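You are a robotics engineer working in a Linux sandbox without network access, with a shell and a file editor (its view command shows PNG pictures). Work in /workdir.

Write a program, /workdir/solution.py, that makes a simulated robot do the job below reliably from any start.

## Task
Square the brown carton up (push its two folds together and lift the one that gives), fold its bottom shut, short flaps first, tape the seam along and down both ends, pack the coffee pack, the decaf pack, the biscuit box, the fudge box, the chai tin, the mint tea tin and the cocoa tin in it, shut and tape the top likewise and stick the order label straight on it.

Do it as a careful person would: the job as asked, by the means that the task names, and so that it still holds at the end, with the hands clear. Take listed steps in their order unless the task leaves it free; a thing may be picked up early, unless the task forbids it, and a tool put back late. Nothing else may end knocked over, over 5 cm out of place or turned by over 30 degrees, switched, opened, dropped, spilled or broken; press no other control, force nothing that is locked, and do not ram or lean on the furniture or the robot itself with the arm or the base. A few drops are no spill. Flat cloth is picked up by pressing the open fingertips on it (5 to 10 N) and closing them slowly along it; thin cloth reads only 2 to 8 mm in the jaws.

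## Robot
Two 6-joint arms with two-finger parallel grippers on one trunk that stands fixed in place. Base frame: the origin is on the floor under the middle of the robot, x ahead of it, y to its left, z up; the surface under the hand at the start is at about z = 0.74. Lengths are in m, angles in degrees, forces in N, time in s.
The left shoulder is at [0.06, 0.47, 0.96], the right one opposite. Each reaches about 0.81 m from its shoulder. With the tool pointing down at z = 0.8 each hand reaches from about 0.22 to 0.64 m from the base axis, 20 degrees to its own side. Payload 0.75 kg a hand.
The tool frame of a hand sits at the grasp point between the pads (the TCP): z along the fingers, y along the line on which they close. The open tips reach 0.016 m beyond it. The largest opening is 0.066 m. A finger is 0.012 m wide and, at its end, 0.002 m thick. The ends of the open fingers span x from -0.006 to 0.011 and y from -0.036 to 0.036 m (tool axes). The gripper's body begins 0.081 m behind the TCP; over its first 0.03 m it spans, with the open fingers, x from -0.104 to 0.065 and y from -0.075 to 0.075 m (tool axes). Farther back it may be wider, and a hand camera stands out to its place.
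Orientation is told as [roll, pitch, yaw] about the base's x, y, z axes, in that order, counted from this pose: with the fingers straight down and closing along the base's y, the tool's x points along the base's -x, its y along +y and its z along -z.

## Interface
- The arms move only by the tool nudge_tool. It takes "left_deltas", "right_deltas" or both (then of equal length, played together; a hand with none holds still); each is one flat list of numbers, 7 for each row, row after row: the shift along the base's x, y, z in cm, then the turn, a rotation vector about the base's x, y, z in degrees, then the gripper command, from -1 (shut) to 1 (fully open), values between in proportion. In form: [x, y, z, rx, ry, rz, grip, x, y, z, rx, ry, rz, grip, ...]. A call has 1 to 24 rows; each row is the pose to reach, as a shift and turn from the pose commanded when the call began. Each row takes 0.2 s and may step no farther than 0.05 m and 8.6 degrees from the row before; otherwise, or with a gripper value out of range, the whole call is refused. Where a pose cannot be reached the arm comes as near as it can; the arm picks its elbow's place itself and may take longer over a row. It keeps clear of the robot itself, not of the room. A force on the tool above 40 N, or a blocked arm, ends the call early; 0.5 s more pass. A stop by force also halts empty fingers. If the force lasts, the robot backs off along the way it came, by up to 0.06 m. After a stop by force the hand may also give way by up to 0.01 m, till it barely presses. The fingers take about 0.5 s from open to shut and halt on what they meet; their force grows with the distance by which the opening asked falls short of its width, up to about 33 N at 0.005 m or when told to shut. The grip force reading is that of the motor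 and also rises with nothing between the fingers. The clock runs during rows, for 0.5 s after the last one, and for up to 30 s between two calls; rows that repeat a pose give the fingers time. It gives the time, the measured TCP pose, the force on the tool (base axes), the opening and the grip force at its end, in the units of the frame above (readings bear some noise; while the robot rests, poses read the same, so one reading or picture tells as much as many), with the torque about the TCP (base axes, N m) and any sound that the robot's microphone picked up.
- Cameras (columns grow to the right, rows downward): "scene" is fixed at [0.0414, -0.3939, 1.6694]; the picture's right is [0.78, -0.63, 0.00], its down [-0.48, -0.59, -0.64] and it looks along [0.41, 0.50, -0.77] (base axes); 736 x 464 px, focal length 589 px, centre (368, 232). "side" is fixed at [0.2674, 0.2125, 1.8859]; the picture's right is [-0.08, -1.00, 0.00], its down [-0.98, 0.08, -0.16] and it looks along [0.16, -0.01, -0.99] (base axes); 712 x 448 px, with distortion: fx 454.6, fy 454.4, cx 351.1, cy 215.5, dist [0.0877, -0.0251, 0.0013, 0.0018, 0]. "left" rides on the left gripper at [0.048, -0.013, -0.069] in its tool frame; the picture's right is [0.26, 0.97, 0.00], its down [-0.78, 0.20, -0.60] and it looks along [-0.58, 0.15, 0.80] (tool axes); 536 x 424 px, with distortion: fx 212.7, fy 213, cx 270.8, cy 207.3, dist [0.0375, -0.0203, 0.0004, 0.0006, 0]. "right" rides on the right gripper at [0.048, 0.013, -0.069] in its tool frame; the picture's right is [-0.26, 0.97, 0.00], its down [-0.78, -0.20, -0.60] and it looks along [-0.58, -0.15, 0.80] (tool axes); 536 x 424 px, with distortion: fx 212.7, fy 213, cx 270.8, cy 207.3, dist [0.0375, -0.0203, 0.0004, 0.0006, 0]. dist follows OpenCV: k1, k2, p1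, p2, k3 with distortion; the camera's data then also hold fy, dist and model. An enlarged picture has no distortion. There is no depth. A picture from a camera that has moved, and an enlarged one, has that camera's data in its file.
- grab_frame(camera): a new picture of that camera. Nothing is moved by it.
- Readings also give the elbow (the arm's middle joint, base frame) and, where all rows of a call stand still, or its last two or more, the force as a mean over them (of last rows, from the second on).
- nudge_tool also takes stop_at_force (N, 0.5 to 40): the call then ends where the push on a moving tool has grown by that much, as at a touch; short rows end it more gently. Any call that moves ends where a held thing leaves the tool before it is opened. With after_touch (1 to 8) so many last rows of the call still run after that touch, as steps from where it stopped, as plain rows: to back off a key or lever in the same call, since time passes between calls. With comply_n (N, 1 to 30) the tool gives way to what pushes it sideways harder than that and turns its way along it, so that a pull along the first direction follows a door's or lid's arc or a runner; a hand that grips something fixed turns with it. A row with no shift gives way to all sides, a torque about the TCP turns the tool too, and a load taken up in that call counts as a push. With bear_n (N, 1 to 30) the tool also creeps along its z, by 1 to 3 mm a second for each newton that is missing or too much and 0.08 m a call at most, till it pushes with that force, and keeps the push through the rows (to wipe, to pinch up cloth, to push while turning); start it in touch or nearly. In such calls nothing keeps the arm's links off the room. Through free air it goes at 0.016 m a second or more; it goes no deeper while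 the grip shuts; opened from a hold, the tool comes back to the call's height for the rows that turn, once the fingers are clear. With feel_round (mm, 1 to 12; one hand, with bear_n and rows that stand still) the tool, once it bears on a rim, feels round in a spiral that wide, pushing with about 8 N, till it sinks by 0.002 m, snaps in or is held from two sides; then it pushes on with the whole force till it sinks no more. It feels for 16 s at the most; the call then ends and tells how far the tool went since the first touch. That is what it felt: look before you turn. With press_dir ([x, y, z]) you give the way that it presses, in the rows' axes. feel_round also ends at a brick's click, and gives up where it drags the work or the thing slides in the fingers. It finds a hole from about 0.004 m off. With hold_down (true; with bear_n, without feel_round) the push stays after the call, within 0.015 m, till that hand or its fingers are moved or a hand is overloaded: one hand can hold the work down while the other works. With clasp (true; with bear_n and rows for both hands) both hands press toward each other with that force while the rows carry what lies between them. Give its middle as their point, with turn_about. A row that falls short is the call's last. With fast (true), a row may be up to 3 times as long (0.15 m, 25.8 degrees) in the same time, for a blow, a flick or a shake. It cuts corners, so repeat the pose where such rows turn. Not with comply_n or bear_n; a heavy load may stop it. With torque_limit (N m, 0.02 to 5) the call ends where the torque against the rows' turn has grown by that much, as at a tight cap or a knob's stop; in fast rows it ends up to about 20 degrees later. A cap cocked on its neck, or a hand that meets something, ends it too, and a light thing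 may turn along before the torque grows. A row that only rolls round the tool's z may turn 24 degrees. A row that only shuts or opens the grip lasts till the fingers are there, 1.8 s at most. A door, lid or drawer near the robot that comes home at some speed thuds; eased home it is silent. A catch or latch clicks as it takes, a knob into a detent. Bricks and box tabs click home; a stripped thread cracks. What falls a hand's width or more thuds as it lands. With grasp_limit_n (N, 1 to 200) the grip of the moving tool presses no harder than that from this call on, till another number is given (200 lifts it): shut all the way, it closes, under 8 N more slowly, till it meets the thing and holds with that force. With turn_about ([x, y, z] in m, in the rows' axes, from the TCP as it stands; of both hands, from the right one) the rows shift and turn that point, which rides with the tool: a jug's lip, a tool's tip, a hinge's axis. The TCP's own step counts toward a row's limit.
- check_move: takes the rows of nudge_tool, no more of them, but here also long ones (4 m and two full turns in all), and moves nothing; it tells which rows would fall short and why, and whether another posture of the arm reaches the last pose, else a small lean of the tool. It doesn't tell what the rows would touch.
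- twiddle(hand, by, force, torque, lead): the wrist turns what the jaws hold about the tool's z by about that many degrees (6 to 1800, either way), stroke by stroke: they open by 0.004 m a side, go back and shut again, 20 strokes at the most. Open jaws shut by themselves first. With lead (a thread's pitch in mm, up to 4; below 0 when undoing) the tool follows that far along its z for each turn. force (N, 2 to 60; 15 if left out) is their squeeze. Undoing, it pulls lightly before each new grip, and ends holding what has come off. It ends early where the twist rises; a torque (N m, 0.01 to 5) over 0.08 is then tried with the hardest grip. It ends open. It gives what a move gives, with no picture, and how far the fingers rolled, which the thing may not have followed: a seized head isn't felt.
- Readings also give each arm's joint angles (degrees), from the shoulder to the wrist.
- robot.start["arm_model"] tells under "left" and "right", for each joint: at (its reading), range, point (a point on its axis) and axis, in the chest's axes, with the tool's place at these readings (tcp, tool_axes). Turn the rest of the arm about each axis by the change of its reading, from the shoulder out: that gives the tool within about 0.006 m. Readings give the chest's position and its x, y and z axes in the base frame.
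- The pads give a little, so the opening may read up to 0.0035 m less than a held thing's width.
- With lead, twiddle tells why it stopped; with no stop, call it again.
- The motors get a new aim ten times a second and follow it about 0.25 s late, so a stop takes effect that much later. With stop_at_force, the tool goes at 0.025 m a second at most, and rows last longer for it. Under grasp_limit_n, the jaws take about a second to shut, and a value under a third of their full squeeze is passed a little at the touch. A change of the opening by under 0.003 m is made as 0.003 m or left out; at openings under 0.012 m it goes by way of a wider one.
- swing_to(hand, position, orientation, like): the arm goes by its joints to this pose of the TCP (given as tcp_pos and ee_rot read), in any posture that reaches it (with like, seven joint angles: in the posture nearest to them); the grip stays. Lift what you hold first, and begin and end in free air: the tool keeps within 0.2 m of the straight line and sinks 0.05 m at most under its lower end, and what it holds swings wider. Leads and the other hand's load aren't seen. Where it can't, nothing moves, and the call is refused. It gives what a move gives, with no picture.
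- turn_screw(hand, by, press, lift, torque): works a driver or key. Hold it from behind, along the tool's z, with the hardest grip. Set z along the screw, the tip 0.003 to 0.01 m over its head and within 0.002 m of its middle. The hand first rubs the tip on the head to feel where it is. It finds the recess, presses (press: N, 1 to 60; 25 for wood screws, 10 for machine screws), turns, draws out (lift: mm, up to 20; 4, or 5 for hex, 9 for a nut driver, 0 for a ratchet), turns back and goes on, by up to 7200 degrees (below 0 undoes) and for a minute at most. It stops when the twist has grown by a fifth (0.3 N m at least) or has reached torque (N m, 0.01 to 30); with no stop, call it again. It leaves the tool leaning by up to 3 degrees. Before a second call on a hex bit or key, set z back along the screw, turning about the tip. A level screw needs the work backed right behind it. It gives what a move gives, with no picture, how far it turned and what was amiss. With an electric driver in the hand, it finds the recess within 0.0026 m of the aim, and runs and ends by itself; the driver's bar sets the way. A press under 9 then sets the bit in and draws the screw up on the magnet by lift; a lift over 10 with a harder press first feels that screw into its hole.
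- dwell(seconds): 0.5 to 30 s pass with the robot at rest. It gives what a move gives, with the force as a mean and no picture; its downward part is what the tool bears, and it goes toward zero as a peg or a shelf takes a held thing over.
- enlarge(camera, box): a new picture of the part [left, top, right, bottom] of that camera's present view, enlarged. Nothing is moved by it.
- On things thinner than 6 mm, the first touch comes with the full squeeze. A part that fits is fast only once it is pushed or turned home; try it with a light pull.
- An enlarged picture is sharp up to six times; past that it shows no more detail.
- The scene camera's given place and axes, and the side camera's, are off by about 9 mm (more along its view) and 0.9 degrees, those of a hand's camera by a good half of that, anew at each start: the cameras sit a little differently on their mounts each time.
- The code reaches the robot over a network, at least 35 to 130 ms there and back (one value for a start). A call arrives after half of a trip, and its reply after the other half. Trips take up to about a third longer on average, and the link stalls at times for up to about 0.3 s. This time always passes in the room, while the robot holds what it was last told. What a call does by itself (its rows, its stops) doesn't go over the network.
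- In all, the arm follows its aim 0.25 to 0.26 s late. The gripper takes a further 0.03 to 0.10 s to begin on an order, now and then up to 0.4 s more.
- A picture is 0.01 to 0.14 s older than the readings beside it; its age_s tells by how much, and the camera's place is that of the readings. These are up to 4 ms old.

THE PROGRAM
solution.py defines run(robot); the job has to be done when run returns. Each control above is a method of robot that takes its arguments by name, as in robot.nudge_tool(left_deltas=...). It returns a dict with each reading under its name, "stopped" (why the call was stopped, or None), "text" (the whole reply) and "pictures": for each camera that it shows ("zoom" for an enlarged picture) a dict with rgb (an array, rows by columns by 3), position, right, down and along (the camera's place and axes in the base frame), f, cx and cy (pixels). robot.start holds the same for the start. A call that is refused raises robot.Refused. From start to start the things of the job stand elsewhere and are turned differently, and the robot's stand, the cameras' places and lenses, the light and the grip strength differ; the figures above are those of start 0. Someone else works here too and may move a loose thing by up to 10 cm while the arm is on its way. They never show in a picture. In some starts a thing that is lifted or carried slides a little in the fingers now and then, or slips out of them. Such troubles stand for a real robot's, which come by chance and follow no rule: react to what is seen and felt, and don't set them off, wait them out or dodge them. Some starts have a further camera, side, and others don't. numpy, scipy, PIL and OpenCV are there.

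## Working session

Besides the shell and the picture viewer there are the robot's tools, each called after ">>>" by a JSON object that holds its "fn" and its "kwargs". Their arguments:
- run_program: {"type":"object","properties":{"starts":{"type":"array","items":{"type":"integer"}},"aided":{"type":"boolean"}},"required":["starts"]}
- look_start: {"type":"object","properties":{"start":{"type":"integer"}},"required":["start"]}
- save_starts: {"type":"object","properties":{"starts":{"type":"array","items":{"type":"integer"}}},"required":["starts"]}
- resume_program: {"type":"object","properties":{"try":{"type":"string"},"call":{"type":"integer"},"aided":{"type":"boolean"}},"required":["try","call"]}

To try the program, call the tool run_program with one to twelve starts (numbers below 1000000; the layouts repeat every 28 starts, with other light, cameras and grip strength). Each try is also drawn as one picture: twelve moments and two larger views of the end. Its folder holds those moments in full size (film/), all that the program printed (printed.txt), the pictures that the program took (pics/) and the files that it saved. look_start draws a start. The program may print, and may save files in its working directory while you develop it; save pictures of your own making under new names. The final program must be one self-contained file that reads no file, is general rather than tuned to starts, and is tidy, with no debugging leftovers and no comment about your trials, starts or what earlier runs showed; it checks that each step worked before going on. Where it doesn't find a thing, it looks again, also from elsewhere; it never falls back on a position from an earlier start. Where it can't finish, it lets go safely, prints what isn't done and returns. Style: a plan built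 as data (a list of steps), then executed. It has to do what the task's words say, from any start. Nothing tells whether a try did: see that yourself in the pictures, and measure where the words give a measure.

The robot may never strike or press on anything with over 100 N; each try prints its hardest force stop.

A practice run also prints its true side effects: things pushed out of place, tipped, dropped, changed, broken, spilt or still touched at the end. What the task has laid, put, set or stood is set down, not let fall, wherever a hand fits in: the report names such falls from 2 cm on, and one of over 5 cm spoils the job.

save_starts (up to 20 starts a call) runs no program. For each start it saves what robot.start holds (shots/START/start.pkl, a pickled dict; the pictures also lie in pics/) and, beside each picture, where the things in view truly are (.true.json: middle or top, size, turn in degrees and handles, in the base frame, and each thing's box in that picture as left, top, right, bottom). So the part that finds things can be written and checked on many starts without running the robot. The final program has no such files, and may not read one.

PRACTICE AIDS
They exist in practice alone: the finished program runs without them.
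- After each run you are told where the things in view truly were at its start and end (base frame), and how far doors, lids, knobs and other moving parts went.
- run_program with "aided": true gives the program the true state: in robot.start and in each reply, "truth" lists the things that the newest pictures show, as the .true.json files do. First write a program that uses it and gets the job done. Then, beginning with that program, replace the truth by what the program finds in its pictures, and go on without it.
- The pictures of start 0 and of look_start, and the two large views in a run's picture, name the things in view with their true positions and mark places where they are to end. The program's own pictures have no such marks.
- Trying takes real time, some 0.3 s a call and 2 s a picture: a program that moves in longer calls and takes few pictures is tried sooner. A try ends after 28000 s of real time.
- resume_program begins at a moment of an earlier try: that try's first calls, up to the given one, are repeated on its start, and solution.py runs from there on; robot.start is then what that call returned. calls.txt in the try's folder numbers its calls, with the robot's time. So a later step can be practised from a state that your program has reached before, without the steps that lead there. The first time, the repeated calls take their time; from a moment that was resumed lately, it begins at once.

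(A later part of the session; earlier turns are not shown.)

```bash
cd /workdir; cat src/core.py
```

```text
import math
from itertools import product
import numpy as np
import cv2
from scipy.spatial.transform import Rotation
from scipy.spatial import ConvexHull

# ---------------------------------------------------------------- geometry

X, Y, Z = np.eye(3)
DOWN = np.diag([-1.0, 1.0, -1.0])


def vec(*a):
    return np.array(a, float)


def unit(v):
    v = np.asarray(v, float)
    return v / np.linalg.norm(v)


def norm(v):
    return float(np.linalg.norm(v))


def from_turn(v):
    """The rotation of a rotation vector in degrees."""
    return cv2.Rodrigues(np.radians(v))[0]


def rot(axis, deg):
    return from_turn(unit(axis) * deg)


def turn_of(R):
    """The rotation vector of a rotation, in degrees."""
    return np.degrees(Rotation.from_matrix(R).as_rotvec())


def heading(deg):
    return vec(math.cos(math.radians(deg)), math.sin(math.radians(deg)), 0.0)


def wrap(deg, period=360.0):
    return (deg + period / 2) % period - period / 2


class Pose:
    """A rigid transform: a point and three axes (the columns of R)."""

    def __init__(self, p=(0, 0, 0), R=None):
        self.p = np.array(p, float)
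        self.R = np.eye(3) if R is None else np.array(R, float)

    def __matmul__(self, other):
        if isinstance(other, Pose):
            return Pose(self.p + self.R @ other.p, self.R @ other.R)
        return np.asarray(other, float) @ self.R.T + self.p

    def inv(self):
        return Pose(-self.R.T @ self.p, self.R.T)

    def shifted(self, d):
        return Pose(self.p + d, self.R)

    def back(self, distance):
        return self.shifted(-distance * self.R[:, 2])

    def turned(self, axis, deg, about=None):
        about = self.p if about is None else about
        Q = rot(axis, deg)
        return Pose(about + Q @ (self.p - about), Q @ self.R)

    def toward(self, other, t):
        return Pose(self.p + t * (other.p - self.p), from_turn(t * turn_of(other.R @ self.R.T)) @ self.R)

    def gap(self, other):
        return norm(other.p - self.p), norm(turn_of(other.R @ self.R.T))

    def is_near(self, other, distance, angle):
        return bool(np.all(np.array(self.gap(other)) < (distance, angle)))


def tool_axes(along, closing):
    """Tool axes with the fingers along one direction, closing as near as can be along another."""
    z = unit(along)
    y = unit(closing - z * np.dot(closing, z))
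    return np.column_stack([np.cross(y, z), y, z])


def lean(tilt, toward):
    """A direction tilted from straight down toward a heading."""
    return heading(toward) * math.sin(math.radians(tilt)) - Z * math.cos(math.radians(tilt))


def fingertip(point, axes, off=0.0):
    """The tool pose that has a fingertip, so far off the middle along the closing line, at a point."""
    return Pose(point - axes @ vec(0.0025, off, 0.016), axes)


def jaws(width):
    """The gripper command for an opening."""
    return float(np.clip(width / 0.033 - 1, -1, 1))


# ---------------------------------------------------------------- arms

UPPER_ARM, UPPER_BEND, FOREARM, HAND = 0.3059, 11.31, 0.300, 0.200
JOINT_DRAG = vec(0.13, 0.62, 0.40, 0.28, 0.18, 0.22)  # degrees by which friction holds each joint back
JOINT_STIFFNESS = vec(1.25, 5.5, 4.8, 1.0, 2.1, 0.8)  # N m for each degree
# the corners of the hand's rail, its two cameras and its motor, in tool axes
HAND_HULL = np.array([[x, y, z] for x in (-0.02, 0.02) for y in (-0.075, -0.04, 0.04, 0.075) for z in (-0.081, -0.111)]
                     + [[0.065, y, z] for y in (-0.025, 0.025) for z in (-0.06, -0.095)]
                     + [[x, y, z] for x in (-0.104, -0.065) for y in (-0.025, 0.025) for z in (-0.095, -0.145)]
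                     + [[x, y, z] for x in (-0.035, 0.035) for y in (-0.035, 0.035) for z in (-0.14, -0.19, -0.235)])
# balls (x, y, z, radius) that cover one finger, counted from its pad, and the rest of the hand, in tool axes
FINGER_BALLS = np.array([[0.0025, 0.001, 0.011, 0.006], [0.002, 0.006, -0.012, 0.010], [0, 0.011, -0.036, 0.014], [0, 0.015, -0.06, 0.019]])
HAND_BALLS = np.array([[0, y, -0.098, 0.026] for y in (-0.055, -0.02, 0.02, 0.055)]
                      + [[0.045, 0, -0.078, 0.028], [-0.082, 0, -0.12, 0.035], [-0.045, 0, -0.11, 0.02],
                         [0, 0, -0.14, 0.042], [0, 0, -0.19, 0.045], [0, 0, -0.22, 0.048]])
BEAM_FRONT, BEAM_TOP = 0.16, 0.85  # the beam that carries the arms
JOINT_RANGE = np.array([[-175, 175], [-104, 70], [2, 178], [-175, 175], [-105, 126], [-175, 175]], float)


class Arm:
    """One arm: its kinematics, its last reading and the pose that it is told to hold."""

    def __init__(self, name, start):
        self.name = name
        self.side = 1.0 if name == "left" else -1.0
        self.shoulder = np.array(start["arm_model"][name]["point"][1]) + start["chest position"]
        self.offsets, self.lens = np.zeros(6), Pose()
        self.grey = self.clear = self.tips = None
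        self.read(start)
        self.aim, self.sent = self.pose, self.told
        self.sag, self.sense, self.load = np.zeros(6), np.zeros(6), np.zeros(3)
        self.grip = 1.0 if self.opening > 0.06 else -1.0
        self.carry()

    def carry(self, thing=None, in_hand=None):
        """Notes what the hand holds and its pose in tool axes, and so its shape, its weight and the point that it pushes with."""
        self.holds, self.in_hand = thing, in_hand
        if thing:
            self.carried = np.column_stack([in_hand @ thing.balls[:, :3], thing.balls[:, 3]])
            self.weight, self.centre, self.contact = thing.weight, in_hand @ thing.centre, in_hand @ thing.contact
        else:
            self.carried, self.weight, self.centre, self.contact = np.zeros((0, 4)), 0.0, np.zeros(3), np.zeros(3)

    def read(self, reply):
        get = lambda key: reply[self.name + "_" + key]
        self.told = Pose(get("tcp_pos"), Rotation.from_euler("xyz", get("ee_rot"), degrees=True).as_matrix() @ DOWN)
        self.joints = np.delete(np.array(get("joint angles"), float), 2)
        self.pose = self.correction(self.joints) @ self.told
        self.force = np.array(get("force"), float)
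        self.torque = np.array(get("ft_torque"), float)
        self.opening = get("opening")

    def correction(self, q):
        """What the joints' offsets do to the tool's pose in this posture."""
        return self.chain(q + self.offsets)[2] @ self.chain(q)[2].inv()

    def posture(self, pose, near):
        """The joint readings, nearest to the given ones, at which the tool truly has this pose."""
        q = min(self.postures(pose)[0], key=lambda q: np.abs(wrap(q - near)).sum())
        return q - self.offsets

    def give(self, q, force):
        """By how much the joints give way when the tool pushes with a force and bears what it carries."""
        if not (force.any() or self.weight):
            return np.zeros(6)
        work = lambda tool: (tool @ self.contact) @ force + (tool @ self.centre)[2] * self.weight
        at = work(self.chain(q)[2])
        return vec(*[work(self.chain(q + step)[2]) - at for step in np.degrees(1e-4) * np.eye(6)]) / 1e-4 / JOINT_STIFFNESS

    def order(self, pose, force, before):
        """The pose to command, so that the tool truly gets to this one and pushes there with a force, and its posture."""
        q = self.posture(pose, before)
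        self.sense = np.clip(self.sense + wrap(q - before) / 0.1, -1, 1)
        lead = self.chain(q + JOINT_DRAG * self.sense + self.give(q, force))[2] @ self.chain(q + self.offsets)[2].inv()
        order = lead @ pose
        return Pose(order.p + self.sag[:3], from_turn(self.sag[3:]) @ order.R), q

    def learn_sag(self):
        """Takes what a free move fell short by as the arm's sag."""
        miss = np.r_[self.aim.p - self.pose.p, turn_of(self.aim.R @ self.pose.R.T)]
        most = vec(0.012, 0.012, 0.03, 6, 6, 6)
        self.sag = np.clip(self.sag + 0.8 * miss, -most, most)

    def felt(self):
        """The force on the point of contact, from the joints' torques less their friction and the weight carried."""
        q = self.joints + self.offsets
        tool = self.chain(q)[2]
        moved = [self.chain(q + step)[2] for step in np.degrees(1e-4) * np.eye(6)]
        rates = lambda point: np.array([other @ point - tool @ point for other in moved]) / 1e-4
        spins = np.radians([turn_of(other.R @ tool.R.T) for other in moved]) / 1e-4
        friction = JOINT_DRAG * JOINT_STIFFNESS
        torques = rates(np.zeros(3)) @ self.force + spins @ self.torque + rates(self.centre)[:, 2] * self.weight + friction * self.sense
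        trust = 1 / (friction * (1 - 0.7 * np.abs(self.sense)))
        return np.linalg.lstsq(np.vstack([rates(self.contact) * trust[:, None], np.eye(3) / 10]), np.r_[torques * trust, 0, 0, 0], rcond=None)[0]

    def slack(self, pose):
        """How many degrees (or thrice as many millimetres) the arm has to spare at this pose; below 0 it can't take it."""
        (q, _), span = self.postures(pose)
        hull = pose @ HAND_HULL
        beam = np.maximum(hull[:, 0] - BEAM_FRONT, hull[:, 2] - BEAM_TOP).min()
        return min((q - JOINT_RANGE[:, 0]).min(), (JOINT_RANGE[:, 1] - q).min(), q[4] - 8,
                   (UPPER_ARM + FOREARM - 0.003 - span) / 0.003, beam / 0.003)

    def chain(self, q):
        """The elbow, the wrist and the tool pose at these joint angles."""
        base = rot(Z, -self.side * q[0])
        elbow = self.shoulder + base @ rot(Y, q[1] + UPPER_BEND) @ Z * UPPER_ARM
        fore = base @ rot(Y, q[1] + q[2])
        wrist = elbow + fore @ Z * FOREARM
        R = fore @ rot(Z, -self.side * q[3]) @ rot(Y, q[4]) @ rot(Z, -self.side * q[5])
        return elbow, wrist, Pose(wrist + R @ Z * HAND, R)

    def balls(self, q, opening, laden=True):
        """Balls that cover the arm at these joint angles, and what it carries."""
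        elbow, wrist, tool = self.chain(q)
        finger = FINGER_BALLS + vec(0, opening / 2, 0, 0)
        hand = np.vstack([finger, finger * vec(1, -1, 1, 1), HAND_BALLS] + [self.carried] * laden)
        share = np.linspace(0.2, 1, 5)[:, None]
        links = np.vstack([self.shoulder + share * (elbow - self.shoulder), wrist + share * (elbow - wrist)])
        return np.vstack([tool @ hand[:, :3], links]), np.r_[hand[:, 3], np.full(len(links), 0.045)]

    def postures(self, pose):
        """The two sets of joint angles (elbow up) that give a tool pose, and how far the wrist is stretched out."""
        w = pose.p - pose.R[:, 2] * HAND - self.shoulder
        span = norm(w)
        d = min(max(span, 0.05), UPPER_ARM + FOREARM - 1e-6)
        yaw = math.degrees(math.atan2(w[1], w[0]))
        lean = math.degrees(math.atan2(math.hypot(w[0], w[1]), w[2]))
        inner = math.degrees(math.acos((UPPER_ARM ** 2 + d * d - FOREARM ** 2) / (2 * UPPER_ARM * d)))
        bend = math.degrees(math.acos((d * d - UPPER_ARM ** 2 - FOREARM ** 2) / (2 * UPPER_ARM * FOREARM)))
        q1, q2 = lean - inner - UPPER_BEND, bend + UPPER_BEND
        M = (rot(Z, yaw) @ rot(Y, q1 + q2)).T @ pose.R
        b = math.degrees(math.acos(min(1.0, max(-1.0, M[2, 2]))))
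        a = math.degrees(math.atan2(M[1, 2], M[0, 2]))
        c = math.degrees(math.atan2(M[2, 1], -M[2, 0]))
        s = -self.side
        return [vec(s * yaw, q1, q2, wrap(s * a), b, wrap(s * c)),
                vec(s * yaw, q1, q2, wrap(s * a + 180), -b, wrap(s * c + 180))], span
```

```bash
cd /workdir; cat src/fold.py
```

```text
# ---------------------------------------------------------------- the job: the carton


def on_flap(top, outward, along, fold, radius, off=0.0):
    """A point on an upper flap's outer face, or so far off it, and that face's normal; `outward` tells which flap."""
    hinge = outward * (vec(LENGTH, WIDTH, 0) + BOARD) / 2 + along + Z * (HINGES[int(outward[1] != 0)] - HINGES[1])
    c, s = math.cos(math.radians(fold)), math.sin(math.radians(fold))
    normal = outward * c + Z * s
    return top @ (hinge + radius * (Z * c - outward * s) + (BOARD + off) * normal), top.R @ normal


def pinch(flap, along, depth, skew, roll):
    """The tool pose that has a flap between the pads, so far from its free edge."""
    return flap.pose @ Pose((along, 0, FLAP - depth), tool_axes(rot(Y, skew) @ -Z, roll * Y))


class Folder(Eyes):
    """Squares, moves, folds and turns the carton."""

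    def square(self):
        """Pushes the flat carton's folds together, raises the one that gives and creases the tube open."""
        rig, left, right, carton = self.rig, self.left, self.right, self.carton
        base = lambda: Pose(vec(*carton.state[:2], TABLE), rot(Z, carton.state[2]))

        def fence(shear, x):
            up = np.interp(shear, [62, 100], [0, 0.065])
            axes = tool_axes(lean(np.interp(shear, [30, 62, 100], [8, 24, 58]), -90), Y)
            return base() @ fingertip(vec(x, 0.124 - up / math.tan(math.radians(shear)), 0.002 + up), axes)

        def straddle(shear, forward):
            fold = vec(0, -0.117, 0.0065) - WIDTH * rot(X, -shear) @ Y
            return base() @ fingertip(fold, rot(X, np.interp(shear, [10, 90], [15, 40])) @ tool_axes(lean(forward, 0), Y), -0.033)

        def plan():
            shear, across = carton.state[SHEAR], base().R[:, 1]
            room = rig.clearance(left, 0.0, self.obstacles(carton)[1:])
            stand = lambda x: fence(shear, x).shifted(0.008 * across + 0.003 * Z)
            places = [(less(ease(left, [stand(x), fence(100, x)], room), 100 * abs(x)), x) for x in (0, -0.015, 0.015, -0.03, 0.03)]
            if all(score is None for score, _ in places):
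                self.fetch(min(self.goods.values(), key=lambda item: item.gap(stand(0).p)))
                return plan()
            x = best_of(places, "hold the carton's fold")
            forward = best_of([(less(ease(right, [straddle(s, f) for s in (2, 60, 133)], enough=5), f / 10), f) for f in (15, 22, 30, 38)], "reach the carton's fold")
            return {left: [stand(x).shifted(0.075 * Z)], right: [straddle(shear, forward).shifted(0.07 * Z - 0.013 * across)]}, (x, forward)

        x, forward = self.approach(carton, plan)
        first, across = carton.state[SHEAR], base().R[:, 1]
        rig.grip(left, 0, grasp_limit_n=200)
        rig.follow({left: [fence(first, x).shifted(0.008 * across + 0.003 * Z)], right: [straddle(first, forward).shifted(-0.013 * across)]}, speed=0.1)
        rig.settle(left, right)
        rig.follow({left: [fence(first, x)], right: [straddle(first, forward)]}, loads={left: -4 * Z}, speed=0.03, touching=self.arms)
        push = lambda s: (base().R @ unit(LENGTH * Y + WIDTH * rot(X, -s) @ Y) * np.interp(s, [2, 20, 45, 90, 135], [16, 14, 8, 3, 3])
                          - np.interp(s, [80, 100], [0, 6]) * Z)
        shears = [first, first] + [s for s in (10, 20, 30, 40, 50, 55, 62, 70, 80, 90, 100) if s > first]
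        rig.follow({left: [fence(s, x) for s in shears], right: [straddle(s, forward) for s in shears]}, speed=0.07, touching=self.arms,
                   loads={left: [-0.85 * (push(s) @ across) * across - np.interp(s, [55, 62], [4, 0]) * Z for s in shears],
                          right: [push(s) for s in shears]})
        rig.push(left, left.aim.shifted(0.02 * across), left.aim.shifted(0.14 * across + 0.06 * Z), speed=0.2)
        rig.push(right, *[straddle(s, forward) for s in (110, 120, 133)], load=[push(s) for s in (110, 120, 133)], speed=0.07)
        rig.wait(8)
        rig.push(right, *[straddle(s, forward) for s in (125, 115, 105, 95, 85)], load=np.outer([-5, -5, -4, -2, 0], Z), speed=0.08)
        rig.move(right, right.aim.back(0.06))
        carton.expect(SHEAR, 88)
        self.watch()

    def is_square(self):
        return abs(self.carton.state[SHEAR] - 90) < 10

    def carry_by_flap(self, options, way, what):
        """Pinches a flap in the easiest of some manners, (cost, arm, flap, along, depth, skew, roll), and takes the carton along a way."""
        rig, carton = self.rig, self.carton
        hover = lambda pose, distance: pose.back(distance).shifted(0.02 * Z)

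        def plan():
            scored = []
            for cost, arm, flap, *manner in options:
                pose = pinch(carton.pieces[flap], *manner)
                poses = [place @ carton.pose.inv() @ pose for place in way()]
                scored.append((less(ease(arm, [hover(pose, 0.06)] + poses + [poses[-1].back(0.06)]), cost), (arm, pose)))
            arm, pose = best_of(scored, what)
            return {arm: [hover(pose, 0.045)]}, (arm, pose)

        arm, pose = self.approach(carton, plan)
        rig.move(arm, pose, speed=0.08, grip=jaws(0.045))
        if rig.grip(arm, 0, grasp_limit_n=200) < 0.0008:
            raise Failed("the flap isn't between the fingers")
        rig.push(arm, *[place @ carton.pose.inv() @ pose for place in way()], speed=0.1, spin=35)
        rig.grip(arm, 0.04, hold=2)
        rig.move(arm, arm.aim.back(0.06))

    def stand_up(self):
        """Stands the tube on the work spot with its bottom flaps up."""
        carton = self.carton
        end = Pose(vec(*SPOT, TABLE + HINGES[1] + FLAP), np.column_stack([Y, X, -Z]))
        half = vec(LENGTH / 2 + BOARD, WIDTH / 2 + BOARD, HINGES[1] + FLAP)

        def way():
            poses = [carton.pose.toward(end, t) for t in np.linspace(0, 1, 17)]
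            return [Pose(vec(*pose.p[:2], TABLE + np.abs(pose.R[2]) @ half + 0.04), pose.R) for pose in poses] + [end]

        self.carry_by_flap([(skew / 10 + 40 * along, arm, LOWER[1], -arm.side * along, 0.012, -arm.side * skew, roll) for arm in self.arms
                            for along in (0.025, 0.06) for skew in (30, 45, 60, 75) for roll in (1, -1)], way, "stand the carton up")
        carton.lying = False
        carton.arrange(np.r_[SPOT, 90, 90, np.zeros(8)])
        self.watch()

    def is_standing(self):
        return not self.carton.lying

    def shift(self, yaw, lift):
        """Brings the carton onto the work spot at a yaw, by an upright long flap."""
        carton = self.carton
        end = lambda: Pose(vec(*SPOT, carton.pose.p[2]), rot(Z, yaw))
        way = lambda: [carton.pose.toward(end(), t).shifted(lift * Z) for t in np.linspace(0, 1, 7)] + [end()]
        for _ in range(4):
            if carton.pose.is_near(end(), 0.015, 5) or self.are_folded(LONG, 25):
                return
            self.carry_by_flap([(abs(skew) / 20 + abs(carton.state[flap]) / 3, arm, flap, 0, 0.016, skew, roll) for arm in self.arms
                                for flap in LONG for skew in (0, -20, 20, -35, 35) for roll in (1, -1)], way, "move the carton")
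            carton.expect([0, 1, 2], [*SPOT, yaw])
            self.watch()
        raise Failed("the carton doesn't get to the work spot")

    def fold_short(self, most, slants):
        """Folds both short flaps in, past level, and holds them there till the creases keep them down."""
        rig, carton = self.rig, self.carton

        def hand(arm, fold, off=0.0):
            top = carton.top.turned(Z, 180 * (carton.state[2] < 0))
            point, normal = on_flap(top, arm.side * X, -0.042 * Y, fold, 0.055, off)
            slant = np.tan(np.radians([np.interp(fold, [0, most], slants), 25]))
            return fingertip(point, top.R @ tool_axes(-vec(arm.side * slant[0], slant[1], 1), X)), normal

        def sweep(folds, force):
            rig.follow({arm: [hand(arm, fold)[0] for fold in folds] for arm in self.arms}, speed=0.08, touching=self.arms,
                       loads={arm: [-force(fold) * hand(arm, fold)[1] for fold in folds] for arm in self.arms})

        first = lambda: min(0, *carton.state[SHORT])
        self.approach(carton, lambda: ({arm: [hand(arm, first(), 0.03)[0].shifted(0.06 * Z)] for arm in self.arms}, None))
        rig.follow({arm: [arm.aim] * 3 + [hand(arm, first(), 0.014)[0]] for arm in self.arms}, grips=dict.fromkeys(self.arms, -1), grasp_limit_n=200)
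        rig.settle(*self.arms, within=0.003)
        sweep(np.linspace(first(), most, 14), lambda fold: np.interp(fold, [0, 70], [0, 6.5]))
        rig.wait(8)
        sweep(np.linspace(most - 15, most / 2, 5), lambda fold: np.interp(fold, [most / 2 + 15, most - 15], [0, 3]))
        rig.follow({arm: [arm.aim.shifted(0.14 * Z)] for arm in self.arms})
        carton.expect(SHORT, 0.61 * most)
        self.watch()

    def are_folded(self, flaps, least):
        return self.carton.state[flaps].min() > least

    def trap_short(self):
        """Wedges the springy short flaps down and folds one long flap over them, which then keeps them in."""
        rig, left, right, carton = self.rig, self.left, self.right, self.carton
        wedge = lambda: carton.top @ fingertip(vec(0.052, 0.015, -0.008), rot(Y, -20) @ tool_axes(lean(12, 90), -X), -0.034)

        def hand(fold):
            pose = max((fingertip(vec(0.097, (WIDTH + BOARD) / 2, 0.055), tool_axes(lean(45, 180), roll * Y)) for roll in (1, -1)), key=lambda p: p.R[2, 0])
            return carton.top @ pose.turned(X, fold, Y * (WIDTH + BOARD) / 2)

        first = lambda: hand(carton.state[LONG[0]])
        self.approach(carton, lambda: ({left: [wedge().shifted(0.14 * Z)], right: [first().back(0.065)]}, None))
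        rig.follow({left: [wedge().shifted(0.06 * Z)], right: [first()]}, speed=0.08, grips={right: jaws(0.033)})
        if rig.grip(right, 0, grasp_limit_n=200) < 0.0008:
            raise Failed("the flap isn't between the fingers")
        rig.push(left, wedge(), load=-3 * Z)
        rig.push(right, *map(hand, (10, 20, 30, 45)), load=-4 * Z, spin=25)
        rig.push(left, wedge().shifted(0.14 * Z), wedge().shifted(0.15 * Z + 0.1 * Y), speed=0.12)
        rig.push(right, hand(55), hand(70), load=-4 * Z, spin=25)
        rig.wait(4)
        rig.push(right, hand(55), hand(40), spin=25)
        rig.grip(right, 0.033, hold=2)
        rig.move(right, hand(40).back(0.07))
        carton.expect(LONG[0], 40)
        self.watch()

    def fold_long(self):
        """Folds both long flaps shut; the left hand stays on them, a finger on each.

        Stiff flaps are folded together, each backing the other; one that is creased is pinned down first.
        """
        rig, left, right, carton = self.rig, self.left, self.right, self.carton

        def hand(arm, share, off=0.0):
            first = carton.state[LONG[arm is right]]
            fold = np.interp(share, [0, 1], [np.interp(first, [-90, 0, 8, 48], [-90, 0, 0, 38]), 90])
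            point, normal = on_flap(carton.top, arm.side * Y, X * (-0.027 if arm is left else -0.05), fold, np.interp(fold, [0, 45], [0.076, 0.064]), off)
            axes = carton.top.R @ tool_axes(lean(45 if arm is left else 52, -90 * arm.side), -X)
            return fingertip(point, axes, -0.033 * (arm is left)), normal * np.clip(0.2 + 4.5 * share, 0, 1)

        def sweep(shares, forces):
            rig.follow({arm: [hand(arm, share)[0] for share in shares[arm]] for arm in self.arms}, speed=0.06, touching=self.arms,
                       loads={arm: [-force * hand(arm, share)[1] for share in shares[arm]] for arm, force in zip(self.arms, forces)})

        self.approach(carton, lambda: ({arm: [hand(arm, 0, 0.04)[0].shifted(0.04 * Z)] for arm in self.arms}, None))
        rig.follow({arm: [arm.aim] * 2 + [hand(arm, 0, 0.014)[0]] for arm in self.arms}, grips={right: -1}, grasp_limit_n=200)
        rig.settle(left, right, within=0.003)
        before, shares = carton.pose, np.linspace(0, 1, 10)
        if carton.state[LONG[0]] > 20:
            sweep({left: shares, right: [0]}, (7, 0))
            sweep({left: [1], right: shares}, (14, 7))
        else:
            sweep({left: shares, right: shares}, (7, 7))
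        pivot = left.aim @ vec(0.0025, -0.033, 0.016)
        way = [left.aim.turned(carton.top.R[:, 1], 7, pivot).turned(Z, turn, pivot) for turn in (0, 13, 26, 38)] + [left.aim.turned(Z, 38, pivot)]
        rig.push(left, *way, load=np.outer([-7, -7, -7, -7, -15], Z), spin=25)
        self.holding = left.aim
        rig.move(right, right.aim.shifted(0.015 * Z), right.aim.back(0.12).shifted(0.03 * Z))
        carton.expect(UPPER, 90)
        self.watch(right)
        if not (self.are_folded(LONG, 80) and before.is_near(carton.pose, 0.02, 6)):
            raise Failed("a long flap isn't held down")

    def turn_over(self):
        """Takes the carton between two fingertips below its middle, so that it swings over as it is lifted, and sets it down."""
        rig, carton = self.rig, self.carton

        def hand(arm, x, height, roll, off=0.0):
            along = lean(79, -90 * arm.side)
            axes = tool_axes(along, rot(along, roll * arm.side) @ (-arm.side * X))
            return carton.pose @ fingertip(vec(x, arm.side * (WIDTH / 2 + BOARD + off), TABLE + height - carton.pose.p[2]), axes)

        def go(*way, force=6.0, **options):
            rig.follow({arm: [hand(arm, *point) for point in way] for arm in self.arms}, speed=0.1, touching=self.arms,
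                       loads={arm: -arm.side * force * carton.pose.R[:, 1] for arm in self.arms}, **options)

        self.approach(carton, lambda: ({arm: [hand(arm, 0.012, 0.15, 55, 0.06)] for arm in self.arms}, None))
        rig.follow({arm: [arm.aim] * 3 + [hand(arm, 0.012, 0.101, 55, 0.012)] for arm in self.arms}, grips=dict.fromkeys(self.arms, -1), grasp_limit_n=200)
        rig.settle(*self.arms)
        go((0.012, 0.101, 55), hold=1)
        go((0.012, 0.21, 55))
        go((0.027, 0.21, 125), (0.042, 0.21, 170))
        go((0.042, 0.15, 170), hold=4)
        go((0.002, 0.12, 170), (-0.018, 0.0905, 170))
        go((-0.018, 0.0905, 170, 0.005), (-0.018, 0.11, 170, 0.04), (-0.018, 0.16, 170, 0.06), force=0.0)

    def is_open_side_up(self):
        """Whether the carton stands with its taped side out of sight."""
        carton = self.carton
        carton.expect(LOWER + UPPER, [90] * 4 + [0] * 4)
        if taped_share(self.watch(), carton.top.shifted((FLAP - BOARD) * Z), SEAM) > 0.5:
            carton.expect(LOWER + UPPER, [0] * 4 + [90] * 4)
        return not self.are_folded(LONG, 45)
```

```bash
cd /workdir; cat src/rig.py src/job.py
```

```text
# ---------------------------------------------------------------- moving

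ROW_TIME, MOST_ROWS, ROW_LIMIT = 0.2, 24, vec(0.049, 8.5)
JOINT_SWEEP = vec(1, 1, 1, 0.6, 0.6, 0.55)  # how much each joint moves the hand, by comparison
EASY_RANGE = np.array([[-90, 110], [-60, 62], [50, 160], [-165, 165], [15, 118], [-168, 168]], float)


class Failed(Exception):
    """A step can't be done."""


class Rig:
    """Moves the two arms along paths of absolute poses."""

    def __init__(self, robot, obstacles):
        self.robot, self.obstacles = robot, obstacles
        self.left, self.right = Arm("left", robot.start), Arm("right", robot.start)
        self.arms = [self.left, self.right]
        self.reply, self.sounds = robot.start, []

    def take(self, reply):
        """Takes in the readings and sounds of a reply; fails if the call was cut short."""
        self.reply = reply
        self.sounds += [sound for line in reply["text"].splitlines() if line.startswith("heard:") for sound in line[6:].replace(",", " ").split()]
        for arm in self.arms:
            arm.read(reply)
        stopped = reply.get("stopped") or ("a pose was out of reach" if "out of reach" in reply["text"] else None)
        if stopped:
            for arm in self.arms:
                arm.aim, arm.sent, arm.sense, arm.load = arm.pose, arm.told, np.zeros(6), np.zeros(3)
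            raise Failed(stopped)

    def other(self, arm):
        return self.arms[arm is self.left]

    def wait(self, seconds):
        self.take(self.robot.dwell(seconds=seconds))

    def play(self, rows, touching=(), **options):
        """Plays {arm: [(pose, grip, force), ...]}, all of one length."""
        orders = {}
        for arm, own in rows.items():
            q, orders[arm] = arm.posture(arm.aim if arm in touching else arm.pose, arm.joints), [arm.sent]
            for pose, _, force in own:
                order, q = arm.order(pose, force, q)
                orders[arm].append(order)
        steps = []
        for k in range(len(own)):
            n = math.ceil(max((np.array(o[k].gap(o[k + 1])) / ROW_LIMIT).max() for o in orders.values()) + 1e-9)
            steps += [(k, (i + 1) / n) for i in range(n)]
        size = math.ceil(len(steps) / math.ceil(len(steps) / MOST_ROWS))
        for first in range(0, len(steps), size):
            args = dict(options)
            for arm, own in rows.items():
                numbers = args[arm.name + "_deltas"] = []
                for k, share in steps[first:first + size]:
                    order = orders[arm][k].toward(orders[arm][k + 1], share)
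                    numbers += map(float, [*(100 * (order.p - arm.sent.p)), *turn_of(order.R @ arm.sent.R.T), own[k][1]])
                arm.sent, (arm.aim, arm.grip, arm.load) = order, own[k]
            self.take(self.robot.nudge_tool(**args))
        for arm in rows:
            if arm not in touching:
                arm.learn_sag()

    def follow(self, paths, speed=0.2, spin=40.0, grips=None, loads=None, hold=0, **options):
        """Moves arms in step through {arm: [pose, ...]}, at so many m/s and degrees/s at most.

        `loads` gives the force with which an arm is to push, for all of its poses or for each; the others let up.
        """
        rows = {arm: [] for arm in paths}
        legs = max(len(p) for p in paths.values())
        filled = lambda first, rest: [first] + list(rest) + [rest[-1]] * (legs - len(rest))
        way = {arm: filled(arm.aim, p) for arm, p in paths.items()}
        load = {arm: filled(arm.load, np.atleast_2d((loads or {}).get(arm, np.zeros(3)))) for arm in paths}
        for k in range(legs):
            gaps = np.array([[*way[arm][k].gap(way[arm][k + 1]), norm(load[arm][k + 1] - load[arm][k])] for arm in paths])
            n = max(1, math.ceil((gaps / vec(speed, spin, 15.0)).max() / ROW_TIME - 1e-6))
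            for arm in paths:
                grip = (grips or {}).get(arm, arm.grip)
                rows[arm] += [(way[arm][k].toward(way[arm][k + 1], t), grip, (1 - t) * load[arm][k] + t * load[arm][k + 1])
                              for t in np.arange(1, n + 1) / n]
        for r in rows.values():
            r += [r[-1]] * hold
        self.play(rows, **options)

    def move(self, arm, *poses, grip=None, load=None, **options):
        self.follow({arm: poses}, grips={} if grip is None else {arm: grip}, loads={} if load is None else {arm: load}, **options)

    def push(self, arm, *poses, speed=0.05, **options):
        """A move in touch with something."""
        self.move(arm, *poses, speed=speed, touching=[arm], **options)

    def settle(self, *arms, within=0.0015):
        """Trims free arms onto their aims."""
        for _ in range(3):
            off = [arm for arm in arms if norm(arm.aim.p - arm.pose.p) > within]
            if off:
                self.follow({arm: [arm.aim] for arm in off})

    def grip(self, arm, width, hold=3, **options):
        """Opens or shuts the jaws where they are; gives the opening that they reach."""
        self.push(arm, arm.aim, grip=jaws(width), load=arm.load, hold=hold, **options)
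        return arm.opening

    def clearance(self, arm, opening, blocks=None):
        """A function that gives the free room round an arm at some joint angles, or at a pose.

        That is for the bare arm among some blocks, or else for the arm and its load among all there is.
        """
        other = self.other(arm)
        others, radii = (np.zeros((0, 3)), np.zeros(0)) if blocks else other.balls(other.joints + other.offsets, other.opening)
        at, axes, half = (np.array(part) for part in zip(*[(pose.p, pose.R, np.array(size) / 2) for pose, size in blocks or self.obstacles()]))

        def room(q):
            points, own = arm.balls(arm.postures(q)[0][0] if isinstance(q, Pose) else q, opening, not blocks)
            beyond = np.abs((points - at[:, None]) @ axes) - half[:, None]
            apart = np.linalg.norm(np.maximum(beyond, 0), axis=2) + np.minimum(beyond.max(2), 0)
            between = np.linalg.norm(points - others[:, None], axis=2) - radii[:, None] - 0.01
            return (np.vstack([apart, between]) - own).min()
        return room

    def route(self, arm, pose, opening, margin=0.025):
        """Joint angles along a free way to a pose, straight in the joint angles but for a detour or two; nothing if there is none."""
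        room = self.clearance(arm, opening)
        first, last = arm.posture(arm.aim, arm.joints) + arm.offsets, arm.postures(pose)[0][0]
        ends = [(q, room(q) - 0.002) for q in (first, last)]
        steps = lambda a, b, size: np.linspace(a, b, 1 + math.ceil(np.abs((b - a) * JOINT_SWEEP).max() / size + 1e-6))[1:]
        needed = lambda q: min(margin, *[spare + 0.0008 * max(0, np.abs((q - end) * JOINT_SWEEP).max() - 3) for end, spare in ends])
        free = lambda a, b: all(room(q) > needed(q) for size in (12, 2.5) for q in steps(a, b, size))
        length = lambda way: np.linalg.norm(np.diff(way, axis=0) * JOINT_SWEEP, axis=1).sum()
        dice = np.random.default_rng(0)
        detour = lambda t, spread: np.clip(first + t * (last - first) + dice.normal(0, spread, 6) * vec(1, 1, 1, 1.3, 1.3, 2), *EASY_RANGE.T)
        ways = [[first, last]] + sorted(([first, detour(dice.random(), dice.uniform(5, 30)), last] for _ in range(300)), key=length)
        ways += sorted(([first, detour(0.1, 20), detour(0.9, 20), last] for _ in range(600)), key=length)
        for way in ways:
            if all(room(q) > margin for q in way[1:-1]) and all(free(a, b) for a, b in zip(way, way[1:])):
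                return np.vstack([first] + [steps(a, b, 1) for a, b in zip(way, way[1:])])
        return None

    def travel(self, paths, grip=None, speed=0.22, spin=40.0):
        """Takes arms clear of everything to the first poses of {arm: [pose, ...]}, and straight on through the others."""
        opening = lambda arm: max(arm.opening, 0.033 * (1 + (-1 if grip is None else grip)))
        ways = {arm: self.route(arm, path[0], opening(arm)) for arm, path in paths.items()}
        blocked = [arm for arm in ways if ways[arm] is None]
        if len(blocked) == len(ways):
            raise Failed("the %s hand has no free way" % blocked[0].name)
        ways = {arm: paced(arm, way, 0.9 * ROW_TIME * vec(speed, spin)) for arm, way in ways.items() if arm not in blocked}
        if blocked or (len(ways) == 2 and meet(ways)):
            for arm in sorted(paths, key=lambda arm: arm in blocked):
                self.travel({arm: paths[arm]}, grip, speed, spin)
        else:
            self.follow({arm: [arm.chain(q)[2] for q in way[:-1]] + list(paths[arm]) for arm, way in ways.items()},
                        speed, spin, {} if grip is None else dict.fromkeys(ways, grip))

    def vantage(self, arm, target, eyes):
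        """The handiest pose that has an arm's camera look at a target from one of some places, the first ones by choice."""
        room, options = self.clearance(arm, 0.066), []
        for rank, eye in enumerate(eyes):
            for roll in range(0, 360, 20):
                axes = tool_axes(target - eye, heading(roll)) @ rot(Y, 12)
                pose = Pose(eye - axes @ vec(0.048, -0.013 * arm.side, -0.069), axes)
                q, slack = arm.postures(pose)[0][0], arm.slack(pose)
                if slack > 3:
                    options.append((25 * rank + norm((q - arm.joints) * JOINT_SWEEP) / 2 - 2 * min(slack, 15), pose))
        for _, pose in sorted(options, key=lambda option: option[0]):
            if room(pose) > 0.03:
                return pose
        return None

    def look(self, arm):
        view = View(self.robot.grab_frame(camera=arm.name)["pictures"][arm.name], arm)
        if arm.grey is not None:
            view.balance(arm.grey)
            view.clear = arm.clear
        return view


def gap_to(blocks, points):
    """How near some points come to some blocks."""
    return min(np.linalg.norm(np.maximum(np.abs(pose.inv() @ np.array(points)) - np.array(size) / 2, 0), axis=1).min() for pose, size in blocks)


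def paced(arm, way, most):
    """Thins out the joint angles of a way, so that each step moves and turns the tool by about so much."""
    poses = [arm.chain(q)[2] for q in way]
    sizes = np.maximum([(np.array(a.gap(b)) / most).max() for a, b in zip(poses, poses[1:])], np.abs(np.diff(way, axis=0)).max(1) / 12)
    done = np.r_[0, np.cumsum(sizes)]
    return np.column_stack([np.interp(np.linspace(0, done[-1], math.ceil(done[-1] + 1e-6) + 1)[1:], done, joint) for joint in way.T])


def meet(ways):
    """Whether two arms come near each other when they go their ways in step."""
    for k in range(max(map(len, ways.values()))):
        (a, ra), (b, rb) = (arm.balls(way[min(k, len(way) - 1)], 0.066) for arm, way in ways.items())
        if (np.linalg.norm(a[:, None] - b, axis=2) - ra[:, None] - rb).min() < 0.03:
            return True
    return False
# ---------------------------------------------------------------- the job: looking

# pairs of places from which the two hands look round: x, y, z and turns about x, y, z from pointing down
SURVEY = [((0.36, 0.39, 0.91, -40, -5, 90), (0.51, -0.01, 0.95, 35, -30, 75)),
          ((0.46, 0.13, 1.11, -50, -30, 90), (0.47, -0.44, 0.92, 35, 5, 90)),
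          ((0.40, 0.12, 0.94, 15, -30, 60), (0.30, -0.41, 0.94, 25, -20, 90)),
          ((0.43, 0.22, 0.90, -50, 20, 0), (0.49, -0.41, 0.91, 45, -10, 0)),
          ((0.44, 0.16, 0.90, 0, -10, -90), (0.45, -0.25, 1.00, 45, -25, -90)),
          ((0.30, 0.24, 0.92, -20, -30, -90), (0.33, -0.36, 1.03, 0, -15, 0)),
          ((0.36, 0.32, 0.90, -40, -20, -15), (0.45, -0.03, 0.92, 40, 5, 30)),
          ((0.36, 0.35, 1.03, 0, -10, 0), (0.35, -0.02, 0.99, 5, -25, 30))]
# the table, the beam that carries the arms, and what stands at the table's back
ROOM = [(Pose((0.5, 0, TABLE - 0.1)), (1.2, 2.4, 0.2)), (Pose((0, 0, 0.7)), (0.3, 1.2, 0.28)), (Pose((0.86, 0.1, 0.87)), (0.2, 0.7, 0.26))]
UNSEEN = (Pose((0.5, 0, TABLE)), (0.6, 1.6, 0.16))  # what may stand on the table before it has been looked over
SPOT = vec(0.39, -0.05)  # where both hands reach all round the carton


class Eyes:
    """Keeps track of where the things are."""

    def __init__(self, robot):
        self.rig = Rig(robot, self.obstacles)
        self.arms = self.left, self.right = self.rig.arms
        self.carton, self.gun, self.label = Carton(), tape_gun(), order_label()
        self.goods = {item.name: item for item in goods()}
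        self.things = [self.gun, self.label, *self.goods.values()]
        self.gun_home = self.held = self.holding = None

    def obstacles(self, *but):
        if self.carton.pose is None:
            return ROOM + [UNSEEN]
        return ROOM + [block for thing in [self.carton] + self.things if thing not in but for block in thing.bulk()]

    def look_round(self):
        views = []
        for pair in SURVEY:
            poses = [Pose(p[:3], rot(X, p[3]) @ rot(Y, p[4]) @ rot(Z, p[5]) @ DOWN) for p in pair]
            self.rig.travel({arm: [pose, pose] for arm, pose in zip(self.arms, poses)}, grip=1)
            views += [self.rig.look(arm) for arm in self.arms]
        return views

    def survey(self):
        """Looks the table over, finds the things and learns the arms' and cameras' errors from them."""
        views, flat = self.look_round(), flat_carton()
        for arm in self.arms:
            study_hand(arm, [view for view in views if view.arm is arm])
        calibrate(self.arms, views, self.gun, flat, list(self.goods.values()))
        for arm in self.arms:
            arm.read(self.rig.reply)
            arm.aim = arm.pose
        if flat.pose is None:
            raise Failed("the carton isn't found")
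        flat.arrange(vec(*flat.state[:2], wrap(flat.state[2], 180)))
        self.carton.arrange(np.r_[(flat.pose @ (Y * WIDTH / 2))[:2], flat.state[2], 2, np.zeros(8)])
        for thing in self.things:
            if thing.pose is None:
                self.pick_out(thing, views, BENCH)
        for thing in self.things:
            if thing.pose is None:
                self.find(thing)
        self.gun_home = self.gun.state

    def are_found(self):
        return self.gun_home is not None

    def pick_out(self, thing, views, area):
        """Searches an area for a thing; leaves it where it was thought to be unless it is found."""
        known = thing.state, thing.pose
        others = [other for other in self.things if other is not thing and other.pose and other.on_table]
        avoid = [(other.pose @ other.foot, other.size[1] / 2 + 0.012) for other in others]
        if self.carton.pose and not self.carton.lying and thing in self.things:
            avoid += [(self.carton.pose @ (x * X), 0.1) for x in (-0.04, 0.04)]
        place, fit = search(views, thing, area, avoid)
        if fit > 0.45:
            thing.arrange(place)
            if refine(views, thing) > 0.45:
                return True
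        thing.state, thing.pose = known
        return False

    def confirm(self, thing, views):
        """Updates a thing's place from fresh pictures; false if they don't show it thereabouts."""
        known = thing.state
        if thing is self.carton:
            sigma = np.r_[0.02, 0.02, 6, np.zeros(9)]
            stays = match(views, thing, sigma) > 0.8 and np.all(np.abs(thing.state - known) <= sigma * 0.7)
            thing.arrange(known)
            return stays
        if refine(views, thing) > 0.7:
            return True
        thing.arrange(known)
        return self.pick_out(thing, views, around(known, 0.13))

    def seek(self, thing):
        """Looks for a thing where it was, from several sides, and then all over the table; gives whether it is found."""
        if thing.pose:
            target = thing.pose @ (Z * thing.size[2])
            for arm in sorted(self.arms, key=lambda arm: norm(arm.shoulder - target)):
                for swing in (0, 50, -50):
                    toward = rot(Z, swing) @ unit((arm.shoulder - target) * vec(1, 1, 0))
                    pose = self.rig.vantage(arm, target, [target + out * toward + up * Z for out, up in ((0.08, 0.25), (0.18, 0.25), (0.2, 0.35))])
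                    if pose:
                        self.rig.travel({arm: [pose, pose]}, grip=1)
                        if self.pick_out(thing, [self.rig.look(arm)], around(thing.state, 0.15)):
                            return True
        return self.pick_out(thing, self.look_over(), BENCH)

    def find(self, thing):
        if thing is self.carton:
            self.watch()
        elif not self.seek(thing):
            raise Failed("the %s isn't found" % thing.name)

    def look_over(self):
        """Pictures of the whole table from high up."""
        views = []
        for arm in self.arms:
            for x, y in ((0.6, 0.05), (0.3, 0.05), (0.33, 0.5), (0.6, 0.45)):
                target = vec(x, y * arm.side, TABLE)
                pose = self.rig.vantage(arm, target, [vec(0.6 * x + 0.12, (0.5 * y + 0.17) * arm.side, z) for z in (1.16, 1.1, 1.2)])
                if pose:
                    self.rig.travel({arm: [pose, pose]}, grip=1)
                    views.append(self.rig.look(arm))
        return views

    def stand_back(self, *arms, forward=0.0):
        """Takes hands to where they are out of the way and see the carton."""
        target, poses = self.carton.pose.p + 0.02 * Z, {}
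        for arm in arms:
            eyes = [vec(target[0] + x + forward, target[1] + y * arm.side, z) for x, y, z in
                    ((-0.04, 0.3, 1.14), (-0.04, 0.3, 1.08), (-0.06, 0.24, 1.16), (-0.1, 0.36, 1.1), (0, 0.36, 1.05))]
            poses[arm] = [self.rig.vantage(arm, target, eyes)] * 2
            if poses[arm][0] is None:
                raise Failed("the %s hand can't see the carton" % arm.name)
        self.rig.travel(poses, grip=1)

    def watch(self, *arms):
        """Looks at the carton and fits its place and its folds; gives the pictures."""
        carton, arms, views = self.carton, arms or self.arms, []
        known = carton.state
        sigma = np.r_[0.04, 0.04, 12, 30 if carton.lying else 3, np.zeros(4), np.full(4, 0 if carton.lying else 20)]
        for forward in (0, 0.14, -0.1):
            self.stand_back(*arms, forward=forward)
            views += [self.rig.look(arm) for arm in arms]
            for turn in (0, 35, -35, 70, -70):
                carton.arrange(known + turn * (np.arange(12) == 2))
                if match(views, carton, sigma) > 0.85 and refine(views, carton, sigma / 4) > 0.6:
                    return views
            carton.arrange(known)
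            views = views[-len(arms):]
        raise Failed("the carton isn't as it should be")

    def stays(self, thing, paths):
        """Takes open hands along {arm: [pose, ...]} as long as a look from each pose shows a thing where it was."""
        first = thing.pose
        for poses in zip(*paths.values()):
            self.rig.travel({arm: [pose] for arm, pose in zip(paths, poses)}, grip=1)
            self.rig.settle(*paths, within=0.003)
            for _ in range(3):
                last = thing.pose
                if not self.confirm(thing, [self.rig.look(arm) for arm in paths]):
                    self.find(thing)
                    return False
                if last.is_near(thing.pose, 0.004, 3):
                    break
            if not first.is_near(thing.pose, 0.015, 8):
                return False
        return True

    def approach(self, thing, plan):
        """Brings the hands to where they begin on a thing; `plan` gives their paths and whatever else it has chosen, which is handed on."""
        for _ in range(5):
            paths, choice = plan()
            if self.stays(thing, paths):
                return choice
        raise Failed("the %s doesn't stay put" % thing.name)

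    def set_down(self, arm, pose, opening, speed=0.05):
        """Lowers what a hand holds onto what is to bear it, and opens the jaws so far."""
        thing, arm.weight = arm.holds, 0.0
        self.rig.push(arm, pose, speed=speed, hold=1)
        thing.on_table = True
        arm.carry()
        self.rig.grip(arm, opening, hold=2)


def best_of(options, what):
    """The choice with the highest score among (score, choice); a score of None rules it out."""
    options = [option for option in options if option[0] is not None]
    if not options:
        raise Failed("there is no way to " + what)
    return max(options, key=lambda option: option[0])[1]


def ease(arm, poses, room=None, enough=10.0):
    """How much an arm has to spare at the tightest of some poses, up to enough; None if it can't take them all."""
    spare = enough
    for pose in poses:
        spare = min(spare, arm.slack(pose))
        if spare < 1:
            return None
    if np.abs(np.diff([arm.postures(pose)[0][0] for pose in poses], axis=0)).max(initial=0) > 140:
        return None
    if room:
        spare = min(spare, min(room(pose) for pose in poses) / 0.001 + 1)
    return spare if spare >= 1 else None


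def less(score, cost):
    return None if score is None else score - cost
```

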